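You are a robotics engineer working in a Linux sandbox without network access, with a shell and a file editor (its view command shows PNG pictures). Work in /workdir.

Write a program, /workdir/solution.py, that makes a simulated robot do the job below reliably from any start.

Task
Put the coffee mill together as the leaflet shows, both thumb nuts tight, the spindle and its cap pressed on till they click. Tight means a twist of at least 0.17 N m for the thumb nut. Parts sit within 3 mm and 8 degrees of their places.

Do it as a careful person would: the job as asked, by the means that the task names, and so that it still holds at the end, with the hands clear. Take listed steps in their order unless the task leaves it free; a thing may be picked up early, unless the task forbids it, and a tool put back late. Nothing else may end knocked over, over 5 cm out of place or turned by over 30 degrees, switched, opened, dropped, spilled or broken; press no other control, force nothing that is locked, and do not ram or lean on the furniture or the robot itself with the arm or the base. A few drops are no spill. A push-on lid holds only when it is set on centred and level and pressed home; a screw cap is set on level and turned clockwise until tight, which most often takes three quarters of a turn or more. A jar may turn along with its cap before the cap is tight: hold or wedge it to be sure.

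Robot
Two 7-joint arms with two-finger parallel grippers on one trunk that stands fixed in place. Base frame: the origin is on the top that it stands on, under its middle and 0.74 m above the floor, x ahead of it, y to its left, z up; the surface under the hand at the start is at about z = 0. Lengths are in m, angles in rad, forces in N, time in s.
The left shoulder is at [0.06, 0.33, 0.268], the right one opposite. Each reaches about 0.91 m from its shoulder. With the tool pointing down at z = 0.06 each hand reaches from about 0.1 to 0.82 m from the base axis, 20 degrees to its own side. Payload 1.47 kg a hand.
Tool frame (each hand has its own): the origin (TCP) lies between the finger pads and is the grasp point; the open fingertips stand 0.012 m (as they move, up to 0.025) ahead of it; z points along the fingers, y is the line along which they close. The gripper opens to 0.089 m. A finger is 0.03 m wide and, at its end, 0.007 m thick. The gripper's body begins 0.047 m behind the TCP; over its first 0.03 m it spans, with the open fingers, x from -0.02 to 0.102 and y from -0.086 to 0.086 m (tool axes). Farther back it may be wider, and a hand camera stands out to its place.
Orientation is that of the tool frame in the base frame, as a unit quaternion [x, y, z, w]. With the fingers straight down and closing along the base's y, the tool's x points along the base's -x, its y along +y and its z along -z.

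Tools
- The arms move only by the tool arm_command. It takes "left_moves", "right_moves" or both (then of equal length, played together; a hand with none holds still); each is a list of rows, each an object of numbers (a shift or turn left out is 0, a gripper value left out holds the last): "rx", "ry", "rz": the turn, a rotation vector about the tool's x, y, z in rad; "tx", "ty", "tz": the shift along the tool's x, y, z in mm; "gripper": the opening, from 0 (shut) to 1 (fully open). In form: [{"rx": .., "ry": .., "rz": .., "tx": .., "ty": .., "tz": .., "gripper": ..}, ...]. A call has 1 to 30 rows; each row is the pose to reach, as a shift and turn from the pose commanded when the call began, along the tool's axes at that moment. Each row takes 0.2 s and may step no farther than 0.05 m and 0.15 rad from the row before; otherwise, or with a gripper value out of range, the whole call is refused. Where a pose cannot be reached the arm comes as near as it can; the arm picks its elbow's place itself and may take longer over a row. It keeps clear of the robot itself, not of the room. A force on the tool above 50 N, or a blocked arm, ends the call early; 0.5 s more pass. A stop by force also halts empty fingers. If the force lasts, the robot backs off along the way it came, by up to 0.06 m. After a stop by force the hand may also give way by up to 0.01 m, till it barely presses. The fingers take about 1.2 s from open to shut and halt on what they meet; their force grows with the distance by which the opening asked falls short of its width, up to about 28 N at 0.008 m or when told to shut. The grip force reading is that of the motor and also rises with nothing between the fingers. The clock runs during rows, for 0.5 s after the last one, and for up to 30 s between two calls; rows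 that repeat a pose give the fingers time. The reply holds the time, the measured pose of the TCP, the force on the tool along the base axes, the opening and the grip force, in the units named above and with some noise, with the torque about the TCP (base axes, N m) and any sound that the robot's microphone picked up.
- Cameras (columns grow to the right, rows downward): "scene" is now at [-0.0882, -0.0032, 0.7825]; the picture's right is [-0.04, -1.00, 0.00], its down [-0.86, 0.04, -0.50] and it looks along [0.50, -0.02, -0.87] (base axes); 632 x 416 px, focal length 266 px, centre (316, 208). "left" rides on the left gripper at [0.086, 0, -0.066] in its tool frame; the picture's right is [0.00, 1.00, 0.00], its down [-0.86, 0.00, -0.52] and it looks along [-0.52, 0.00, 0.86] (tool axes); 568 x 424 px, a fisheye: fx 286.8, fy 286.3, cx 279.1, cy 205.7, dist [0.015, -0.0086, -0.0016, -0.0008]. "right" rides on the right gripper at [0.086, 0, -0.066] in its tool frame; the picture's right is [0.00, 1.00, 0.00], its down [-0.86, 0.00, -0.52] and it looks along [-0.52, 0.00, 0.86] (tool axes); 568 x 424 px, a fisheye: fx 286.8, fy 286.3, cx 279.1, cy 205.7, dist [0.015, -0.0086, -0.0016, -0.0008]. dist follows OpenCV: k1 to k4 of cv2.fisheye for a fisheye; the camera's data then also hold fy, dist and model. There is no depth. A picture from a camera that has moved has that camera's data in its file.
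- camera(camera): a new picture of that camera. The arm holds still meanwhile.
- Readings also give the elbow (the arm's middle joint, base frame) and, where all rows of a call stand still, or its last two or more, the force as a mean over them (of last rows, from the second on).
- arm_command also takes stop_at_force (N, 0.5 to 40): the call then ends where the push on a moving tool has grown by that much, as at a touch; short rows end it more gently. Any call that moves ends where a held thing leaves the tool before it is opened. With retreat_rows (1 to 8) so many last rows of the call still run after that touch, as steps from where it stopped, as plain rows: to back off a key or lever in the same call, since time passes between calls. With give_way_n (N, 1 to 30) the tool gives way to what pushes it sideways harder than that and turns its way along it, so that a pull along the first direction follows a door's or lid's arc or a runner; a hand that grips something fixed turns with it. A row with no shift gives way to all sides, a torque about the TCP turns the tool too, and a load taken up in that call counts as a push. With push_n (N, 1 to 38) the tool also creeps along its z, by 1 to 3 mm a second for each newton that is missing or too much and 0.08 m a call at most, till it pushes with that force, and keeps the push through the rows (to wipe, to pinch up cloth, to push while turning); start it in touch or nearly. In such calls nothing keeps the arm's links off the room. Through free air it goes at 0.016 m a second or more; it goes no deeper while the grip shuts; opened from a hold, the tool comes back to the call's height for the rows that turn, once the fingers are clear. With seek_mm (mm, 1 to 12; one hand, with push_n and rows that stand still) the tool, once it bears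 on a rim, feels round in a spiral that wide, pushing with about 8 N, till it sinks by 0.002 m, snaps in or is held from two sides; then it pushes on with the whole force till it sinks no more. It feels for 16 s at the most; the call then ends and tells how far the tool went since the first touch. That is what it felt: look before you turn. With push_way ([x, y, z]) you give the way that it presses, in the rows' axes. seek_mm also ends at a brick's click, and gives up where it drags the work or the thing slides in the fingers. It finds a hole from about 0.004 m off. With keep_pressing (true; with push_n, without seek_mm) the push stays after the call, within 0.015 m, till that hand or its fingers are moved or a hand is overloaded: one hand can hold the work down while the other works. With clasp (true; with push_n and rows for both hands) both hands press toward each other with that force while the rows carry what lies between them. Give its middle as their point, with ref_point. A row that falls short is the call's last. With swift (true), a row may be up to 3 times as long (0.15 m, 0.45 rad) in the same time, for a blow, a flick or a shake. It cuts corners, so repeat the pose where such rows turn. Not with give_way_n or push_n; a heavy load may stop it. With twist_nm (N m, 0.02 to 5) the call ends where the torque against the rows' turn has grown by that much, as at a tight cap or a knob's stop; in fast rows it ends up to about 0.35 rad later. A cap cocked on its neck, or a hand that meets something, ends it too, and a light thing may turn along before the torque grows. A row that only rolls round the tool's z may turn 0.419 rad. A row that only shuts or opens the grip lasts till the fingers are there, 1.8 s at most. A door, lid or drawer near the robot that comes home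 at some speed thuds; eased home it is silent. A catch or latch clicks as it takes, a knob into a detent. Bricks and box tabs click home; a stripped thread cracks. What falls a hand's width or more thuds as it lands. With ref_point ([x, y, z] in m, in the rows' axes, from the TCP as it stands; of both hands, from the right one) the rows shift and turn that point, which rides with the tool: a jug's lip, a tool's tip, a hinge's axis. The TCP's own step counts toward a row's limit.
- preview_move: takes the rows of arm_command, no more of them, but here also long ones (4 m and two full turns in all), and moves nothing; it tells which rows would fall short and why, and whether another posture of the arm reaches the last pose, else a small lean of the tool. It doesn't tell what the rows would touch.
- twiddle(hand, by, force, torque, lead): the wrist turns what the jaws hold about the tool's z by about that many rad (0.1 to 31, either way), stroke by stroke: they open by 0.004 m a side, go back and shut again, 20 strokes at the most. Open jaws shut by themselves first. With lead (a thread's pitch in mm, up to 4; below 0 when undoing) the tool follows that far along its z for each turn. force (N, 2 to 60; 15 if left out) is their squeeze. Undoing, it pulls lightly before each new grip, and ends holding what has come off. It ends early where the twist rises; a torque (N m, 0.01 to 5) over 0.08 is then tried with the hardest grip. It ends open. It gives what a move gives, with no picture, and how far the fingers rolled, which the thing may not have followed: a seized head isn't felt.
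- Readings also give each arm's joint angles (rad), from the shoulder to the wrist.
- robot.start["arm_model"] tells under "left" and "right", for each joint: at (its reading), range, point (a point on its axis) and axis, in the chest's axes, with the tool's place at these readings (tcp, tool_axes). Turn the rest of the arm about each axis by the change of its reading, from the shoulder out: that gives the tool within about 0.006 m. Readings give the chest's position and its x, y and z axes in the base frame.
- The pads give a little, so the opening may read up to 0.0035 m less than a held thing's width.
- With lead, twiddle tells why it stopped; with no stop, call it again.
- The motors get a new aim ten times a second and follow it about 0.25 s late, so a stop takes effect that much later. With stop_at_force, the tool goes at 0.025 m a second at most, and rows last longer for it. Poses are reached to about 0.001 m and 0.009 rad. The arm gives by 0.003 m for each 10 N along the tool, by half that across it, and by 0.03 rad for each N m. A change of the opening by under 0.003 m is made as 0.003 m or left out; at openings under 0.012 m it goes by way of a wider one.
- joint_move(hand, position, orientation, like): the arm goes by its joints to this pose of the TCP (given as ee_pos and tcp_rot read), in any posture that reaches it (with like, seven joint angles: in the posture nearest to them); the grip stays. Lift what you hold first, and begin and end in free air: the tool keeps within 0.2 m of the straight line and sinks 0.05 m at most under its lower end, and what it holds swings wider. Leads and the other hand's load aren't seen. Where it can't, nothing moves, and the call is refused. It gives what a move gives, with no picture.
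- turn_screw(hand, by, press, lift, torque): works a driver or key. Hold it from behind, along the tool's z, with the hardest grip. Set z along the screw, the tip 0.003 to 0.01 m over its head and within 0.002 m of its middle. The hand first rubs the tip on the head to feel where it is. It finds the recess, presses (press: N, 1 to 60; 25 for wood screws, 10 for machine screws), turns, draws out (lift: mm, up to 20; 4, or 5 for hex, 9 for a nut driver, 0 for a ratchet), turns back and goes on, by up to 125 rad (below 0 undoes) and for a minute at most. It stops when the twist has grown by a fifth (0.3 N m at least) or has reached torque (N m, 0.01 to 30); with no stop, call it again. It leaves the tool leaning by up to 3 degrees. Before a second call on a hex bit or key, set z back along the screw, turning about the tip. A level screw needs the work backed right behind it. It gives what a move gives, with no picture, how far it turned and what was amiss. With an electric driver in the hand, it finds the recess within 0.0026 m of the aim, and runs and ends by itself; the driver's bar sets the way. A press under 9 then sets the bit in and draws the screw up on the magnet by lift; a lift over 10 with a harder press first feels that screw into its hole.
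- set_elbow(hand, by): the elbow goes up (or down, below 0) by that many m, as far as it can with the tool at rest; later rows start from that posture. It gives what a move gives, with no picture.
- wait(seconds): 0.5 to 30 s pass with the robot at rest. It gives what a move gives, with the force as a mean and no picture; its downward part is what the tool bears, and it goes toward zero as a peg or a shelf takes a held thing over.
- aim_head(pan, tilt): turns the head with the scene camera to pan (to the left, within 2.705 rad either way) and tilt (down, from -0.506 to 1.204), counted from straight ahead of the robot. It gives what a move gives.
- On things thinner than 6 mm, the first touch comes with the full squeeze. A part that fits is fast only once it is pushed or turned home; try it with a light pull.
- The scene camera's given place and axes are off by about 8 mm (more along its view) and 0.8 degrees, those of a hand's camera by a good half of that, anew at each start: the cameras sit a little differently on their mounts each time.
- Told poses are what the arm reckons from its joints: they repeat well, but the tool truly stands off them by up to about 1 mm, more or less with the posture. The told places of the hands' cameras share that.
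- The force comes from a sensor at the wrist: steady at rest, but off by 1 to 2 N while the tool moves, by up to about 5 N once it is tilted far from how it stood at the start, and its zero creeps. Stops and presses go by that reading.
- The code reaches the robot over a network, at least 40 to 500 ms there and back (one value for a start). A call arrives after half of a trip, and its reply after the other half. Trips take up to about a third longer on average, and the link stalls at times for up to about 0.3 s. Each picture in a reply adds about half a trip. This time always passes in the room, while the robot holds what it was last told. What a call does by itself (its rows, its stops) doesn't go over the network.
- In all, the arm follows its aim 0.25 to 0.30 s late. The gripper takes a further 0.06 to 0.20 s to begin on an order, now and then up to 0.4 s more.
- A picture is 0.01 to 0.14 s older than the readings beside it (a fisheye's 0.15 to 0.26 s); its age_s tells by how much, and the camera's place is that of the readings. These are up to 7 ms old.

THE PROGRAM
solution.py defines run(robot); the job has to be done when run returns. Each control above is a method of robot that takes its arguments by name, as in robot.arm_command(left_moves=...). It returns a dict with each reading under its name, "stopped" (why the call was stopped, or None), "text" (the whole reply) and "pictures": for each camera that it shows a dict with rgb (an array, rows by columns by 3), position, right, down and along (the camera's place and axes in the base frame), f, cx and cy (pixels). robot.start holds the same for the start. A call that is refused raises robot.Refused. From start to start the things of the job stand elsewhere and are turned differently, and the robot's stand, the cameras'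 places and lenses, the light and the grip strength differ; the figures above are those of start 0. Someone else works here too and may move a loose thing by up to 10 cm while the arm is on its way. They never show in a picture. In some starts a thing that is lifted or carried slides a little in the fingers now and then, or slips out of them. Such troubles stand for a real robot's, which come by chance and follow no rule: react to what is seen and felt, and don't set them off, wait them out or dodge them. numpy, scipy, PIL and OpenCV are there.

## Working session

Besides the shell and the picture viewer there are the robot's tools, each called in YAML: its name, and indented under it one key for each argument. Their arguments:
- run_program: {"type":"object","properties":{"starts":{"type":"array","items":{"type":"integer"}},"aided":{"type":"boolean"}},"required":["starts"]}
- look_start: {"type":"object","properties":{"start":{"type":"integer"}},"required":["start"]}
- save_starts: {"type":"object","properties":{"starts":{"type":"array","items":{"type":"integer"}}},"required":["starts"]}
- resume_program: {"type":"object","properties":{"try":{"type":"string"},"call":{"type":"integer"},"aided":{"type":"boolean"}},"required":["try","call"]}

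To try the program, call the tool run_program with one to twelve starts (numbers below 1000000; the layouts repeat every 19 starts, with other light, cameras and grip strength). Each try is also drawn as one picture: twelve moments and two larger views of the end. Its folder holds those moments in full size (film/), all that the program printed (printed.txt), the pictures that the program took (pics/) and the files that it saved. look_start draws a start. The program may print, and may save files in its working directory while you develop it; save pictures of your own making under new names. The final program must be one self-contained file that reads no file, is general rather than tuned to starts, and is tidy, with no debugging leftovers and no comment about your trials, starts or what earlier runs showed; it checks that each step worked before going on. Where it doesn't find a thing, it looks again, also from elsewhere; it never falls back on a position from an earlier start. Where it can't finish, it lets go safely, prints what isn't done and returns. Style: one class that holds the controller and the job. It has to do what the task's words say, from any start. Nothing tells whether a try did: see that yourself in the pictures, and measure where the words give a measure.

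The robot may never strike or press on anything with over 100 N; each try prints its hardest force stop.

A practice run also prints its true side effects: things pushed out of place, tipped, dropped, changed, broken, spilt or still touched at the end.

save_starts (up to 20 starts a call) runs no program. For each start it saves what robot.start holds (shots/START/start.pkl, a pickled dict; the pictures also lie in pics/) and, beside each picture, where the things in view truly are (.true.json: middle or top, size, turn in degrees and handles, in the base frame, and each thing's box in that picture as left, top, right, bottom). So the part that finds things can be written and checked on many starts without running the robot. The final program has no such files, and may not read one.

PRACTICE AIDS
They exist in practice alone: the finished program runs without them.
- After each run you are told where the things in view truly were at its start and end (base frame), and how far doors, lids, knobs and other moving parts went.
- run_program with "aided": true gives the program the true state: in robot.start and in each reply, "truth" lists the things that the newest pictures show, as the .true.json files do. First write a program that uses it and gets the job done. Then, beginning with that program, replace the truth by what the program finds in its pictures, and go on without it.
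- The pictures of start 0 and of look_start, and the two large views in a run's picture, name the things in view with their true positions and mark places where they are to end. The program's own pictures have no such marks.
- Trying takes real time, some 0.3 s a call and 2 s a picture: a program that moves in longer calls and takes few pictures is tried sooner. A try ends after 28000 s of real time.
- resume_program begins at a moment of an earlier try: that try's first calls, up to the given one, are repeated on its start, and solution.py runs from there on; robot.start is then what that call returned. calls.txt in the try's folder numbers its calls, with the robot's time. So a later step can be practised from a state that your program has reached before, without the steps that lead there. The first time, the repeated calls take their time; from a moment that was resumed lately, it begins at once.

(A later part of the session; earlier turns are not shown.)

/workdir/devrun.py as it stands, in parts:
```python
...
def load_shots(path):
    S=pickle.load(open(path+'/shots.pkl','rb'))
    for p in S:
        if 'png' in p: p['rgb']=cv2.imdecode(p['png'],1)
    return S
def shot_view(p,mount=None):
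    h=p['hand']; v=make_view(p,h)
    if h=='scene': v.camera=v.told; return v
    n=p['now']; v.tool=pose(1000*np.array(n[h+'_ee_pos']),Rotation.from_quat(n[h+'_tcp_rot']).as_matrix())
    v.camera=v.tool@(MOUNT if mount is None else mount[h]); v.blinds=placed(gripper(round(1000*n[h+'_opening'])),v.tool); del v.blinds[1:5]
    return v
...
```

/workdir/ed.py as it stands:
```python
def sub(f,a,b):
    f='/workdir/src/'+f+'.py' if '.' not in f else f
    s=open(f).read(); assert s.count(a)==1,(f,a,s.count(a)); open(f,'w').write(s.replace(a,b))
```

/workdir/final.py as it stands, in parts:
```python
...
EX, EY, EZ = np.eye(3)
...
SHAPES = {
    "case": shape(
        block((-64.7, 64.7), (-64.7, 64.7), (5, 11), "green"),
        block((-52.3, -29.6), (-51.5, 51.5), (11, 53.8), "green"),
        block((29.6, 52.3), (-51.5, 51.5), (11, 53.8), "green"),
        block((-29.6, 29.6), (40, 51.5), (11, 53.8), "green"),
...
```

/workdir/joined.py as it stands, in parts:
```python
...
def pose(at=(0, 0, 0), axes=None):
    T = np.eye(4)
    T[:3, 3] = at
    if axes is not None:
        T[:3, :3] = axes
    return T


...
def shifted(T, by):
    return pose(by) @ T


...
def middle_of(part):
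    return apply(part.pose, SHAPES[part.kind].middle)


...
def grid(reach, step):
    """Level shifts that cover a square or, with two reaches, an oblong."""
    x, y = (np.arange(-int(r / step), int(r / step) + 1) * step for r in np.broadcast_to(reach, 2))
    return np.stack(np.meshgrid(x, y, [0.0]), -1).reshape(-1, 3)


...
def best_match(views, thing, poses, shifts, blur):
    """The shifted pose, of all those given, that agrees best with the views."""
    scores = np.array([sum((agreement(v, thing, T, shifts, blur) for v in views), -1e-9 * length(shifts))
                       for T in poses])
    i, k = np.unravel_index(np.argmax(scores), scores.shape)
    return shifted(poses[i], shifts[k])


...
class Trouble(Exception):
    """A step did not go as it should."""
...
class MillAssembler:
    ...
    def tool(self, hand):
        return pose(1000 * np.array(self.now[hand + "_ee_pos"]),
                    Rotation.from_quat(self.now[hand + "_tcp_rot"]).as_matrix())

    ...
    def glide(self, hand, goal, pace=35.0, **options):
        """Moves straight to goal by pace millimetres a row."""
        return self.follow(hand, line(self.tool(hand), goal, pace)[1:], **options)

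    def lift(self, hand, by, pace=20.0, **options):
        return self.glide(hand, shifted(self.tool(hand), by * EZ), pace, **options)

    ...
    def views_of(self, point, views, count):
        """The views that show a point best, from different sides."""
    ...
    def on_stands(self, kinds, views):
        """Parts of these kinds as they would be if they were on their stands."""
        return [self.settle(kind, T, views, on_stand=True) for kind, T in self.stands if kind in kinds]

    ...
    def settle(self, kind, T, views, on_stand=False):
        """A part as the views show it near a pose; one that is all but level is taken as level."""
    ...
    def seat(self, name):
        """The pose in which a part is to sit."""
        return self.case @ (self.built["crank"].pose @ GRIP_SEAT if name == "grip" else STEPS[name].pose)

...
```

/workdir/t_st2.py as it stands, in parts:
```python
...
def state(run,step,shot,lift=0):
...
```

```bash
cd /workdir && tail -42 runs/032_start112/log.txt | cut -c1-250; tail -14 runs/032_start107/log.txt | cut -c1-250
```

```text
174 t=344.3 arm_command left {'rows': 1, 'last': {'tx': -23.14, 'ty': -1.37, 'tz': 12.62, 'rx': -0.01, 'ry': 0.02, 'rz': 0.01}} p [457.7, 125.1, 58.0] F [-1.0, -0.3, -0.6] M [0.09, -0.08, -0.14] o 22.8 g 0.2 
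175 t=346.3 arm_command left {'stop_at_force': 6, 'rows': 7, 'last': {'tx': -25.64, 'ty': 0.59, 'tz': 14.48}} p [458.2, 125.3, 29.4] F [-1.1, -0.1, -0.6] M [0.07, -0.08, -0.13] o 22.8 g 0.0 
176 t=347.7 arm_command left {'rows': 1, 'last': {'gripper': 0.0}} p [458.3, 125.7, 29.6] F [-0.9, 0.0, 0.1] M [0.08, -0.1, -0.16] o 8.0 g 21.1 
  grasp off [ 0.96  0.27 -0.43] opening 8.0 8
178 camera left shot 39
    TRUE hold spindle [ 1.57  0.06 -0.21] tilt 95 96.3 
179 t=350.2 arm_command left {'rows': 4, 'last': {'tx': 48.23, 'tz': -26.44}} p [457.9, 125.7, 84.2] F [-1.1, -0.4, -1.1] M [0.12, -0.06, -0.14] o 8.0 g 20.8 
180 t=351.8 arm_command left {'rows': 3, 'last': {'tx': 84.07, 'ty': -0.11, 'tz': -45.94}} p [457.7, 125.7, 179.7] F [-1.2, -0.3, -1.5] M [0.15, -0.08, -0.15] o 8.0 g 20.6 
181 t=355.8 joint_move left {} p [366.2, 22.9, 179.9] F [-0.1, 0.1, -0.4] M [-0.01, 0.0, 0.0] o 8.0 g 20.6 
182 t=356.7 arm_command left {'rows': 1, 'last': {'tx': 13.23, 'ty': 0.08, 'tz': 18.89}} p [366.1, 23.0, 156.9] F [-0.4, 0.1, -0.4] M [-0.02, -0.06, 0.0] o 8.0 g 20.6 
184 camera left shot 40
    TRUE hold spindle [ 1.17 -0.24 -0.26] tilt 1 0.1 
  case [-0.55 -0.63 -0.31] 0.46
  in hand [-0.38 -0.3   0.09  0.28  0.  ] [-4.59 -0.1  -2.33  0.16 -0.  ] -0.05 -0.08
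185 t=359.3 arm_command left {'stop_at_force': 5, 'rows': 3, 'last': {'tx': 6.21, 'ty': -0.57, 'tz': 10.6, 'ry': 0.01, 'rz': 0.01}} p [365.4, 23.5, 144.8] F [-0.5, -0.3, -0.6] M [0.04, -0.06, -0.04] o 8.0 g 20.7 
186 t=362.2 arm_command left {'stop_at_force': 3.0, 'rows': 14, 'last': {'tx': 13.01, 'ty': 0.06, 'tz': 18.48}} p [365.7, 23.6, 128.2] F [-1.0, 0.1, 0.8] M [0.0, -0.11, -0.04] o 8.0 g 20.9 stopped in row 12 (left hand): the force on the tool changed 
  poke [0. 0.] [-0.01 -0.18] 1.7 [0.95 0.33 0.8 ] False
187 t=365.6 arm_command left {'stop_at_force': 18, 'rows': 14, 'last': {'tx': 6.37, 'ty': -0.02, 'tz': 9.21}} p [367.6, 22.2, 122.7] F [0.4, -0.4, 12.1] M [0.18, 0.1, -0.07] o 8.0 g 20.4 
  pressed 18 False [ 0.4 -0.4 12.1]
188 t=366.4 arm_command left {'rows': 1, 'last': {'tx': -1.42, 'ty': 0.01, 'tz': -2.05}} p [367.1, 22.9, 122.7] F [0.2, -0.8, 7.1] M [0.09, 0.02, -0.05] o 8.0 g 20.9 
189 t=367.9 arm_command left {'stop_at_force': 2.5, 'rows': 4, 'last': {'tx': -0.81, 'ty': 4.44, 'tz': -2.48}} p [366.4, 21.4, 122.9] F [-0.6, 1.3, 2.8] M [0.08, -0.04, -0.06] o 8.0 g 21.1 stopped in row 4 (left hand): the force on the tool changed b
190 t=369.9 arm_command left {'stop_at_force': 2.5, 'rows': 5, 'last': {'tx': -0.69, 'ty': -5.23, 'tz': -2.31}} p [367.7, 24.6, 123.2] F [-1.6, -1.1, 0.3] M [-0.03, -0.11, -0.02] o 8.0 g 20.3 stopped in row 5 (left hand): the force on the tool change
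  socket True [ 0.39 -2.23  2.16] [-1.6 -1.1  0.3]
191 t=370.7 arm_command left {'rows': 1, 'last': {'tx': -0.39, 'ty': 2.24, 'tz': -2.15}} p [367.5, 22.8, 125.1] F [-0.8, 0.9, -0.1] M [0.05, -0.09, -0.05] o 8.0 g 20.5 
192 t=371.7 arm_command left {'rows': 1, 'last': {'gripper': 0.19}} p [367.5, 22.4, 125.2] F [-0.8, 0.0, 0.3] M [-0.02, -0.13, -0.02] o 16.7 g 0.1 
193 t=373.3 arm_command left {'rows': 5, 'last': {'tx': -52.48, 'ty': 0.16, 'tz': -75.59}} p [367.7, 22.6, 217.0] F [-0.9, -0.3, 0.3] M [0.03, -0.13, -0.06] o 16.7 g 0.2 
195 camera left shot 41
  seated [-0.38  0.32  0.46 -0.57 -0.  ] 0.39 117
196 t=376.1 arm_command left {'stop_at_force': 15, 'rows': 1, 'last': {'tx': -7.61, 'ty': 0.05, 'tz': -11.03}} p [367.4, 23.0, 230.5] F [-0.8, -0.1, 0.2] M [0.01, -0.12, -0.04] o 16.7 g 0.2 
197 t=377.2 arm_command left {'rows': 1, 'last': {'gripper': 0.0}} p [367.4, 23.0, 230.5] F [-0.6, -0.1, 0.4] M [0.0, -0.11, -0.04] o 0.0 g 17.0 
198 t=378.8 joint_move left {} p [343.4, 32.7, 238.6] F [-0.2, -0.1, 0.2] M [0.03, -0.03, 0.01] o 0.0 g 16.9 
200 camera left shot 42
  case [0.49 0.65 0.17] 0.53
201 t=381.2 arm_command left {'rows': 3, 'last': {'tx': 1.1, 'ty': -0.31, 'tz': 24.94}} p [345.2, 32.6, 214.0] F [0.0, -0.1, -0.1] M [0.02, -0.02, 0.01] o 0.0 g 16.9 
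202 t=384.2 arm_command left {'stop_at_force': 3.0, 'rows': 13, 'last': {'tx': -0.3, 'ty': 0.07, 'tz': 23.5}} p [344.7, 32.5, 196.1] F [-0.1, -0.1, 0.8] M [0.01, -0.04, 0.0] o 0.0 g 14.8 stopped in row 12 (left hand): the force on the tool changed by
203 t=388.0 arm_command left {'stop_at_force': 22, 'rows': 16, 'last': {'tx': -0.08, 'ty': 0.01, 'tz': 12.8}} p [346.5, 30.2, 195.1] F [-2.9, 1.6, 19.9] M [0.04, -0.1, 0.0] o 0.0 g 14.7 
  pressed 22 False [-2.9  1.6 19.9]
204 t=392.7 arm_command left {'stop_at_force': 32, 'rows': 21, 'last': {'tx': -0.38, 'ty': -0.08, 'tz': 16.8}} p [347.9, 27.6, 194.4] F [-10.5, 7.3, 46.6] M [0.16, -0.1, 0.06] o 0.0 g 14.7 
  pressed 32 False [-10.5   7.3  46.6]
  on top 0.5414288412307826
205 t=393.7 arm_command left {'rows': 2, 'last': {'tx': 1.19, 'ty': 0.33, 'tz': -29.97}} p [345.6, 33.2, 196.1] F [0.1, -0.1, 0.8] M [0.01, -0.01, 0.0] o 0.0 g 15.2 
--- checkpoint cone after call 205 t 393.7
161 t=324.9 arm_command left {'rows': 4, 'last': {'tx': -0.17, 'ty': -0.13, 'tz': -77.8}} p [221.1, 99.1, 231.3] F [0.4, 0.1, 0.4] M [-0.02, 0.06, -0.01] o 16.8 g 0.1 
163 camera left shot 30
  seated [ 0.01  0.15  0.15 -0.01  0.  ] 0.39 122
164 t=328.3 arm_command left {'rows': 1, 'last': {'gripper': 0.0}} p [221.1, 99.3, 230.6] F [0.4, 0.1, -0.4] M [-0.01, 0.05, -0.02] o 0.0 g 22.4 
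165 t=329.3 joint_move left {} p [219.7, 100.4, 238.2] F [0.6, -0.4, -0.5] M [0.07, 0.08, -0.01] o 0.0 g 23.0 
167 camera left shot 31
  case [ 0.34 -0.36  0.01] 0.47
168 t=332.2 arm_command left {'rows': 3, 'last': {'tx': 0.12, 'ty': -0.42, 'tz': 24.34}} p [219.4, 99.8, 214.5] F [0.4, -0.7, -0.1] M [0.11, 0.05, -0.01] o 0.0 g 22.7 
169 t=335.4 arm_command left {'stop_at_force': 3.0, 'rows': 14, 'last': {'tx': -0.23, 'ty': 0.12, 'tz': 24.8}} p [219.9, 99.7, 195.1] F [0.6, -0.4, 0.2] M [0.07, 0.08, -0.02] o 0.0 g 22.6 stopped in row 13 (left hand): the force on the tool changed b
170 t=338.8 arm_command left {'stop_at_force': 22, 'rows': 16, 'last': {'tx': -0.05, 'ty': 0.03, 'tz': 12.8}} p [220.4, 99.6, 194.1] F [0.8, -0.3, 0.2] M [0.04, 0.09, -0.02] o 0.0 g 22.6 heard: snap stopped in row 13 (left hand): the force on the too
  pressed 22 True [ 0.8 -0.3  0.2]
  on top 0.2403286767357713
171 t=339.9 arm_command left {'rows': 2, 'last': {'tz': -30.0}} p [219.2, 100.2, 224.1] F [0.4, -0.1, -0.3] M [0.01, 0.05, -0.01] o 0.0 g 22.7 
--- checkpoint cone after call 171 t 339.9
```

View /workdir/runs/032_start112/film.png

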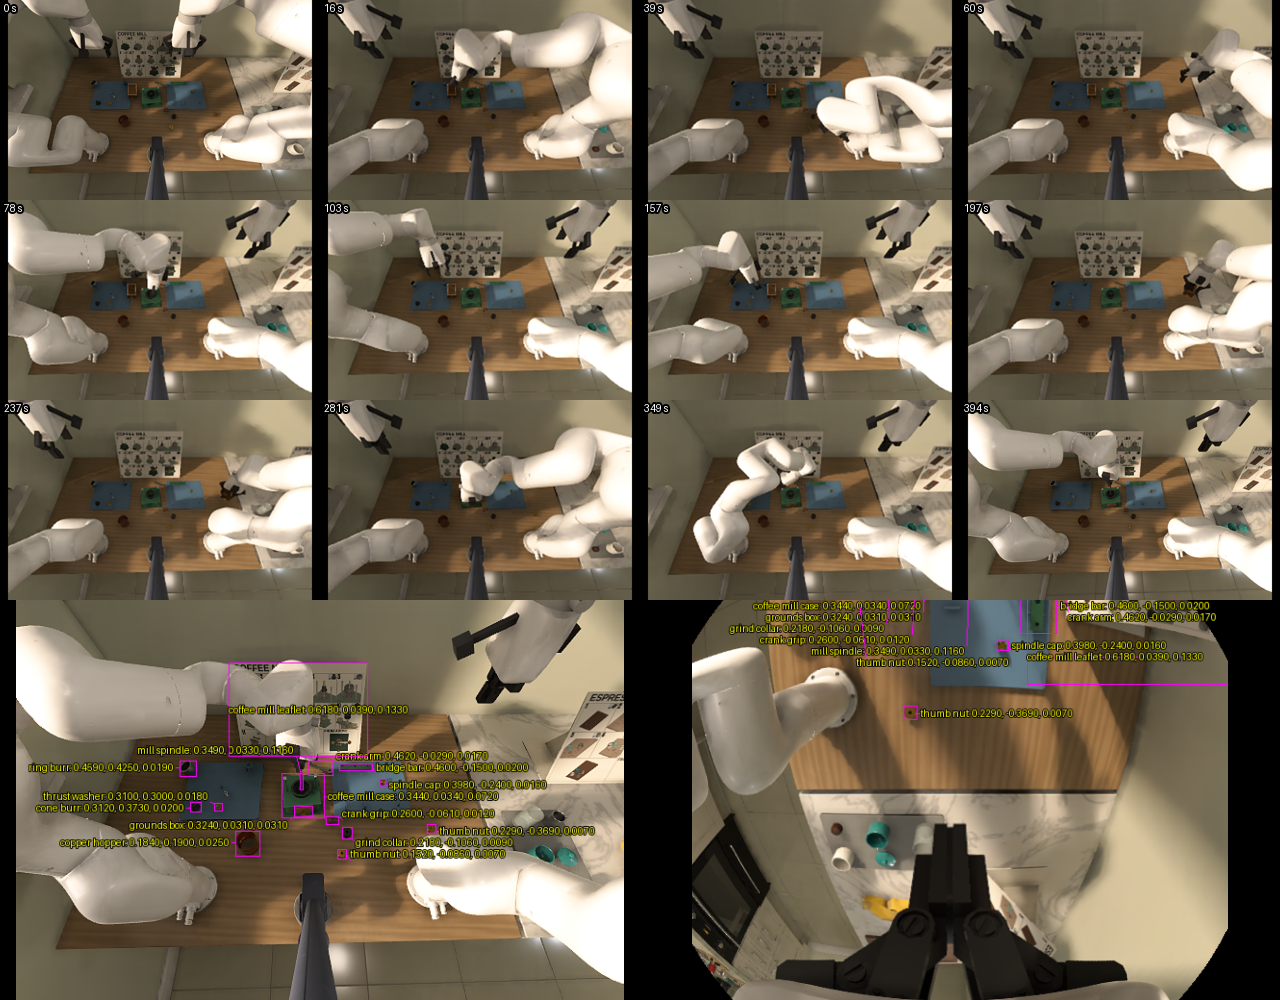

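```bash
cd /workdir && grep -n -A12 "^def grid\|^def best_match" src/*.py | cut -c1-150; cat t_st2.py; for r in runs/02[4-9]_* runs/03[01]_*; do [ -f $r/log.txt ] && awk '/checkpoint spindle/{f=1} /checkpoint cone/{f=0} f&&/  pressed/{printf "%s%s ",$2,substr($3,1,1)} END{printf "| "}' $r/log.txt; done; echo; grep -n "camera\|inspected\|TRUE spindle" runs/032_start111/log.txt | sed -n 24,44p | cut -c1-120;  grep -n "camera\|inspected\|TRUE spindle" runs/032_start114/log.txt | sed -n 20,34p | cut -c1-120; grep -n -B6 -m1 "TRUE bridge" runs/031_start102/log.txt | cut -c1-200
```

```text
src/d_vision.py:67:def grid(reach, step):
src/d_vision.py-68-    """Level shifts that cover a square or, with two reaches, an oblong."""
src/d_vision.py-69-    x, y = (np.arange(-int(r / step), int(r / step) + 1) * step for r in np.broadcast_to(reach, 2))
src/d_vision.py-70-    return np.stack(np.meshgrid(x, y, [0.0]), -1).reshape(-1, 3)
src/d_vision.py-71-
src/d_vision.py-72-
src/d_vision.py-73-def project_shifted(view, points, shifts):
src/d_vision.py-74-    """The pixels of points for each shift; for a small thing, from how its middle's surroundings move."""
src/d_vision.py-75-    middle = points.mean(0)
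src/d_vision.py-76-    if len(shifts) < 20 or length(points - middle).max() > 70:
src/d_vision.py-77-        return project(view, points + shifts[:, None])
src/d_vision.py-78-    probes = middle + np.r_[np.zeros((1, 3)), np.eye(3)]
src/d_vision.py-79-    moves = project(view, probes + shifts[:, None]) - project(view, probes)
--
src/d_vision.py:96:def best_match(views, thing, poses, shifts, blur):
src/d_vision.py-97-    """The shifted pose, of all those given, that agrees best with the views."""
src/d_vision.py-98-    scores = np.array([sum((agreement(v, thing, T, shifts, blur) for v in views), -1e-9 * length(shifts))
src/d_vision.py-99-                       for T in poses])
src/d_vision.py-100-    i, k = np.unravel_index(np.argmax(scores), scores.shape)
src/d_vision.py-101-    return shifted(poses[i], shifts[k])
src/d_vision.py-102-
src/d_vision.py-103-
src/d_vision.py-104-def edge_peaks(view, trace, reach):
src/d_vision.py-105-    """For each traced point, the offsets along its normal at which edges lie, and their strengths."""
src/d_vision.py-106-    steps = np.arange(-reach - 1.5, reach + 1.6, 0.5)
src/d_vision.py-107-    normals = trace.normals[:, None]
src/d_vision.py-108-    lines = trace.pixels[:, None] + steps[:, None] * normals
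from devrun import *
def state(run,step,shot,lift=0):
    S=pickle.load(open('runs/'+run+'/shots.pkl','rb')); p=S[shot]
    m=MillAssembler(Fake(p['now'])); restore(m,'runs/'+run+'/state_'+step+'.pkl'); m.now=dict(p['now'])
    c=p['ctx']; m.held=c['held']; m.case=c['case']; m.built=c['built']
    for h,k in m.held.items():
        if k and any(q.kind==k.kind for q in m.loose):
            q=min([q for q in m.loose if q.kind==k.kind],key=lambda q:length(middle_of(q)-m.tool(h)[:3,3])); m.lose(q)
    if lift: put(m,p['hand'],shifted(m.tool(p['hand']),lift*EZ))
    return m
def put(m,h,T,q=None):
    if q is None:
        Q=postures(h,T); q=Q[np.argmin(length(Q-m.joints(h)))]
    m.now={**m.now,h+'_ee_pos':(T[:3,3]/1000).tolist(),h+'_tcp_rot':Rotation.from_matrix(T[:3,:3]).as_quat().tolist(),h+'_joint angles':list(q)}
def gaps(m,h,T,parked=False):
    return [(k,round(g,1)) for k,o in enumerate(m.obstacles(h,parked=parked)) if (g:=clearance(m.load(h),[T],[o],30))<30]
def armgaps(m,h,q):
    _,b,r=arm_frames(h,q)
    return [(k,np.round(g,0).tolist()) for k,o in enumerate(m.obstacles(h)) if (g:=-depth_in_any(o.solids,b[0])-r).min()<15]
18T | 18T | | 18T | | | | 18T | | | | | 18T | 18T | 18T | 18T | | 18T | 18T | 18T 22T 22F 32F | | 18T | 18T | 18T | 18T | 18T | 18T | 18T | 18T | 18T | 18T | 18T | 18T | 18T | 18T | 18T | | | | | | | | | | 18T | 18T | | 18T | 18T | 18T | 18T | | 18T | 18T | 18T | 18F 18F 18F 18F 22T | 18T | 18T | 18T | 18T | 18T | 18F 18T | 18T | 18T | 18T | 22F 32F | 18T | 
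101:105 camera left shot 23
110:113 camera left shot 24
112:116 camera left shot 25
115:119 camera left shot 26
117:122 camera left shot 27
119:125 camera left shot 28
121:128 camera left shot 29
124:132 camera right shot 30
126:135 camera right shot 31
128:138 camera right shot 32
130:141 camera right shot 33
133:144 camera right shot 34
135:147 camera right shot 35
137:150 camera right shot 36
138:  inspected [('spindle', 0.25, 0), ('spindle', 0.16, 0), ('spindle', 0.0, 0), ('spindle', 0.0, 90)]
139:    TRUE spindle [0.4, 0.164, 0.089] tilt 0 | believed []
141:153 camera right shot 37
143:156 camera right shot 38
158:159 camera right shot 39
160:162 camera right shot 40
162:165 camera right shot 41
59:71 camera left shot 19
65:76 camera left shot 20
71:82 camera left shot 21
96:101 camera left shot 22
102:106 camera left shot 23
111:114 camera left shot 24
115:119 camera left shot 25
119:123 camera left shot 26
121:126 camera left shot 27
123:129 camera left shot 28
124:  inspected [('spindle', 0.45, 0), ('spindle', 0.49, 0), ('spindle', 0.61, 0), ('spindle', 0.36, 88)]
125:    TRUE spindle [0.465, 0.106, 0.089] tilt 0 | believed [[464.6, 106.2, 62.7]]
130:134 camera left shot 29
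136:139 camera left shot 30
141:144 camera left shot 31
492-426 t=919.4 joint_move right {} p [471.6, -81.4, 179.9] F [0.6, 0.2, -0.2] M [-0.02, 0.1, -0.01] o 28.1 g 0.2 
493-427 t=920.5 arm_command right {'rows': 1, 'last': {'tx': 0.98, 'ty': -0.48, 'tz': 27.41}} p [470.8, -82.1, 153.0] F [0.4, 0.4, 0.0] M [-0.02, 0.06, 0.0] o 28.1 g 0.0 
494-429 camera right shot 92
495-430 t=925.4 joint_move right {} p [417.4, -117.9, 152.3] F [0.7, 0.6, -0.3] M [-0.06, 0.1, -0.02] o 28.1 g 0.0 
496-432 camera right shot 93
497-  inspected [('bridge', 0.59, 1), ('bridge', 0.64, 0), ('bridge', 0.49, 3), ('bridge', 0.59, 1)]
498:    TRUE bridge [0.462, -0.126, 0.02] tilt 0 | believed [[461.9, -150.4, 19.4]]
```

```bash
cd /workdir && cat > e3.py <<'EOF'
from ed import sub
sub('l_work','''        """Pushes straight down, harder each time, till something clicks home."""
        for force in forces:
            if not self.snapped:
                self.lift(hand, -4 - 0.4 * force, 0.8, stop_at_force=force)
                print("  pressed", force, self.snapped, self.force(hand))
''','''        """Pushes straight down, harder each time, till something clicks home; then takes the push off."""
        given = 0
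        for force in forces:
            if not self.snapped:
                goal = shifted(self.tool(hand), -(4 + 0.4 * force) * EZ)
                self.glide(hand, goal, 0.8, stop_at_force=force)
                given = 0 if self.now["stopped"] else given + (self.tool(hand) - goal)[2, 3]
                print("  pressed", force, self.snapped, self.force(hand), round(given, 1))
        if given > 2:
            self.lift(hand, given)
''')
sub('l_work','''        if left > 2 and not self.snapped:
            raise Trouble("the " + name + " did not click")
''','''        if name == "spindle" and name not in self.clicked:
            del self.built[name]
            self.loose.append(Record(kind=name, pose=self.seat(name), score=0.0, views=[], level=False, sure=True))
            raise Trouble("the spindle did not click, and has to be set in anew")
        if left > 2 and not self.snapped:
            raise Trouble("the " + name + " did not click")
''')
sub('c_parts','''          "crank board": {"bridge": (-45, 80, 16)}}
''','''          "crank board": {"bridge": (-45, 80, 16)}}

# How far off its place such a part may come down on its stand, and how much higher it then lies.
FALLS = {"spindle": (12, 25.5), "bridge": ((27, 9), 0)}
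''')
sub('i_parts','''        """Parts of these kinds as they would be if they were on their stands."""
        return [self.settle(kind, T, views, on_stand=True) for kind, T in self.stands if kind in kinds]
''','''        """Parts of these kinds as they would be if they were in their stands or had fallen on top of them."""
        poses = [(kind, T) for kind, T in self.stands if kind in kinds]
        for kind, T in [stand for stand in poses if stand[0] in FALLS]:
            (play, up), seen = FALLS[kind], self.views_of(T[:3, 3] + 30 * EZ, views, 3)
            poses.append((kind, best_match(seen, SHAPES[kind], [T @ pose(up * EZ)], grid(play, 1.5) @ T[:3, :3].T, 1)))
        return [self.settle(kind, T, views, on_stand=True) for kind, T in poses]
''')
EOF
python e3.py; cat > t_stand.py <<'EOF'
from t_st2 import *
for run,step,kind,sets in (('032_start111','spindle','spindle',[(23,24),(34,35,36)]),('032_start114','spindle','spindle',[(24,25),(26,27,28)]),('031_start102','bridge','bridge',[(91,92,93)]),('032_start110','spindle','spindle',[(24,25),(27,28,29)])):
    S=load_shots('runs/'+run)
    for ids in sets:
        m=state(run,step,ids[-1]); V=[]
        for i in ids:
            v=shot_view(S[i],m.mount); v.wood=m.wood[v.hand]; V.append(v)
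        tr=[t['centre'] for t in S[ids[-1]]['truth'] if NAMES.get(t['name'])==kind]
        print(run,ids,tr,[(middle_of(p).round(1).tolist(),round(p.score,2)) for p in m.on_stands([kind],V)])
# spindle truly in its stand: views of the survey
for run in ('032_start107','032_start108','032_start109','032_start110','032_start111','032_start112','032_start113','032_start114'):
    S=load_shots('runs/'+run); ids=[i for i,p in enumerate(S) if p['tag']=='survey' and p['hand']!='scene']
    m=state(run,'drawer',ids[-1]); V=[]
    for i in ids:
        v=shot_view(S[i],m.mount); v.wood=m.wood[v.hand]; V.append(v)
    print(run,[(p.kind,middle_of(p).round(1).tolist(),round(p.score,2)) for p in m.on_stands(['spindle','bridge'],V)])
EOF
python t_stand.py
```

```text
032_start111 (23, 24) [[0.4, 0.164, 0.089]] [([410.2, 165.1, 62.7], 0.44), ([400.9, 161.1, 88.2], 0.68)]
032_start111 (34, 35, 36) [[0.4, 0.164, 0.089]] [([406.7, 165.9, 62.7], 0.16), ([402.1, 176.1, 88.2], 0.31)]
032_start114 (24, 25) [[0.465, 0.106, 0.089]] [([460.2, 113.2, 62.7], 0.61), ([464.2, 106.5, 88.2], 1.12)]
032_start114 (26, 27, 28) [[0.465, 0.106, 0.089]] [([461.3, 112.5, 62.7], 0.49), ([464.5, 106.2, 88.2], 1.01)]
031_start102 (91, 92, 93) [[0.462, -0.126, 0.02]] [([461.9, -150.4, 19.4], 0.64), ([461.9, -126.3, 19.4], 1.08)]
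032_start110 (24, 25) [[0.36, 0.165, 0.063]] [([359.4, 164.7, 62.7], 0.0), ([360.9, 166.2, 88.2], 0.0)]
032_start110 (27, 28, 29) [[0.337, 0.122, 0.012]] [([360.3, 164.1, 62.7], 0.57), ([360.1, 164.1, 88.2], 0.59)]
032_start107 [('bridge', [360.2, -99.6, 19.4], 1.2), ('spindle', [359.5, 264.4, 62.8], 0.72), ('bridge', [360.2, -99.6, 19.4], 1.2), ('spindle', [359.5, 264.4, 88.3], 0.75)]
032_start108 [('bridge', [459.1, -249.6, 19.4], 1.07), ('spindle', [440.2, 134.9, 62.7], 0.6), ('bridge', [459.1, -249.6, 19.4], 1.07), ('spindle', [440.2, 134.9, 88.2], 0.72)]
032_start109 [('spindle', [405.2, 133.9, 62.7], 0.75), ('bridge', [459.6, -200.2, 19.4], 1.18), ('spindle', [405.5, 133.6, 88.2], 0.75), ('bridge', [459.6, -200.2, 19.4], 1.18)]
032_start110 [('spindle', [358.7, 165.3, 62.7], 0.67), ('bridge', [360.5, -200.1, 19.4], 1.09), ('spindle', [358.6, 165.0, 88.2], 0.7), ('bridge', [360.5, -200.1, 19.4], 1.09)]
032_start111 [('spindle', [409.5, 165.8, 62.7], 0.59), ('bridge', [409.4, -199.7, 19.4], 1.11), ('spindle', [409.4, 165.8, 88.2], 0.75), ('bridge', [409.4, -199.7, 19.4], 1.11)]
032_start112 [('bridge', [459.9, -150.1, 19.4], 1.08), ('spindle', [460.5, 214.7, 62.7], 0.6), ('bridge', [459.9, -150.1, 19.4], 1.08), ('spindle', [460.5, 214.6, 88.2], 0.75)]
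032_start113 [('spindle', [458.9, 213.9, 62.7], 0.62), ('bridge', [450.3, -143.7, 19.4], 1.12), ('spindle', [458.8, 213.9, 88.2], 0.7), ('bridge', [450.3, -143.7, 19.4], 1.12)]
032_start114 [('bridge', [460.1, -250.1, 19.4], 1.06), ('spindle', [460.1, 114.9, 62.7], 0.64), ('bridge', [460.1, -250.1, 19.4], 1.06), ('spindle', [460.4, 114.8, 88.2], 0.69)]
```

```bash
cd /workdir && cat > e4.py <<'EOF'
from ed import sub
sub('i_parts','''        poses = [(kind, T) for kind, T in self.stands if kind in kinds]
        for kind, T in [stand for stand in poses if stand[0] in FALLS]:
            (play, up), seen = FALLS[kind], self.views_of(T[:3, 3] + 30 * EZ, views, 3)
            poses.append((kind, best_match(seen, SHAPES[kind], [T @ pose(up * EZ)], grid(play, 1.5) @ T[:3, :3].T, 1)))
        return [self.settle(kind, T, views, on_stand=True) for kind, T in poses]
''','''        found = [self.settle(kind, T, views, on_stand=True) for kind, T in self.stands if kind in kinds]
        for kind, T in self.stands:
            if kind in kinds and kind in FALLS and kind in self.last_seen:
                (play, up), seen = FALLS[kind], self.views_of(T[:3, 3] + 30 * EZ, views, 3)
                T = best_match(seen, SHAPES[kind], [T @ pose(up * EZ)], grid(play, 1.5) @ T[:3, :3].T, 1.0)
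                found.append(self.settle(kind, T, views, on_stand=True))
                found[-1].score -= 0.2
        return found
''')
EOF
python e4.py; python build.py && cp final.py solution.py && python -c "
import ast;ast.parse(open('solution.py').read())" && head -30 solution.py && tail -12 solution.py; free -g
```

```text
2349 lines; prints: 2
"""Puts a coffee mill together with two arms, as its leaflet shows.

The head's camera finds the table and the case, the hands' cameras find the parts. Each part is then
taken in a grip that suits both where it lies and where it is to sit, is lowered onto its seat by feel
and is checked there. Parts that slip, or that someone moves, are sought again.

Lengths are in millimetres and angles in radians; a pose is a 4 x 4 matrix in the robot's base frame.
"""

import itertools
import re
from collections import Counter
from contextlib import suppress
from functools import lru_cache
from types import SimpleNamespace as Record

import cv2
import numpy as np
from scipy import ndimage, optimize, spatial
from scipy.spatial.transform import Rotation

EX, EY, EZ = np.eye(3)
DEG = np.pi / 180


# ---------------------------------------------------------------- rigid motions

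def pose(at=(0, 0, 0), axes=None):
    T = np.eye(4)
    T[:3, 3] = at
                    self.rise(self.busy)
        for hand, _ in itertools.product(HANDS, range(2)):
            with suppress(Trouble):
                if self.held[hand]:
                    self.put_away(hand)
                self.park(hand)
        undone = self.to_do() + [name + "'s click" for name in PRESSES if name not in (*self.clicked, *self.to_do())]
        print("Not done: " + ", ".join(undone) + "." if undone else "The coffee mill is put together.")


def run(robot):
    MillAssembler(robot).assemble()
               total        used        free      shared  buff/cache   available
Mem:               3           0           3           0           0           3
Swap:              0           0           0
```

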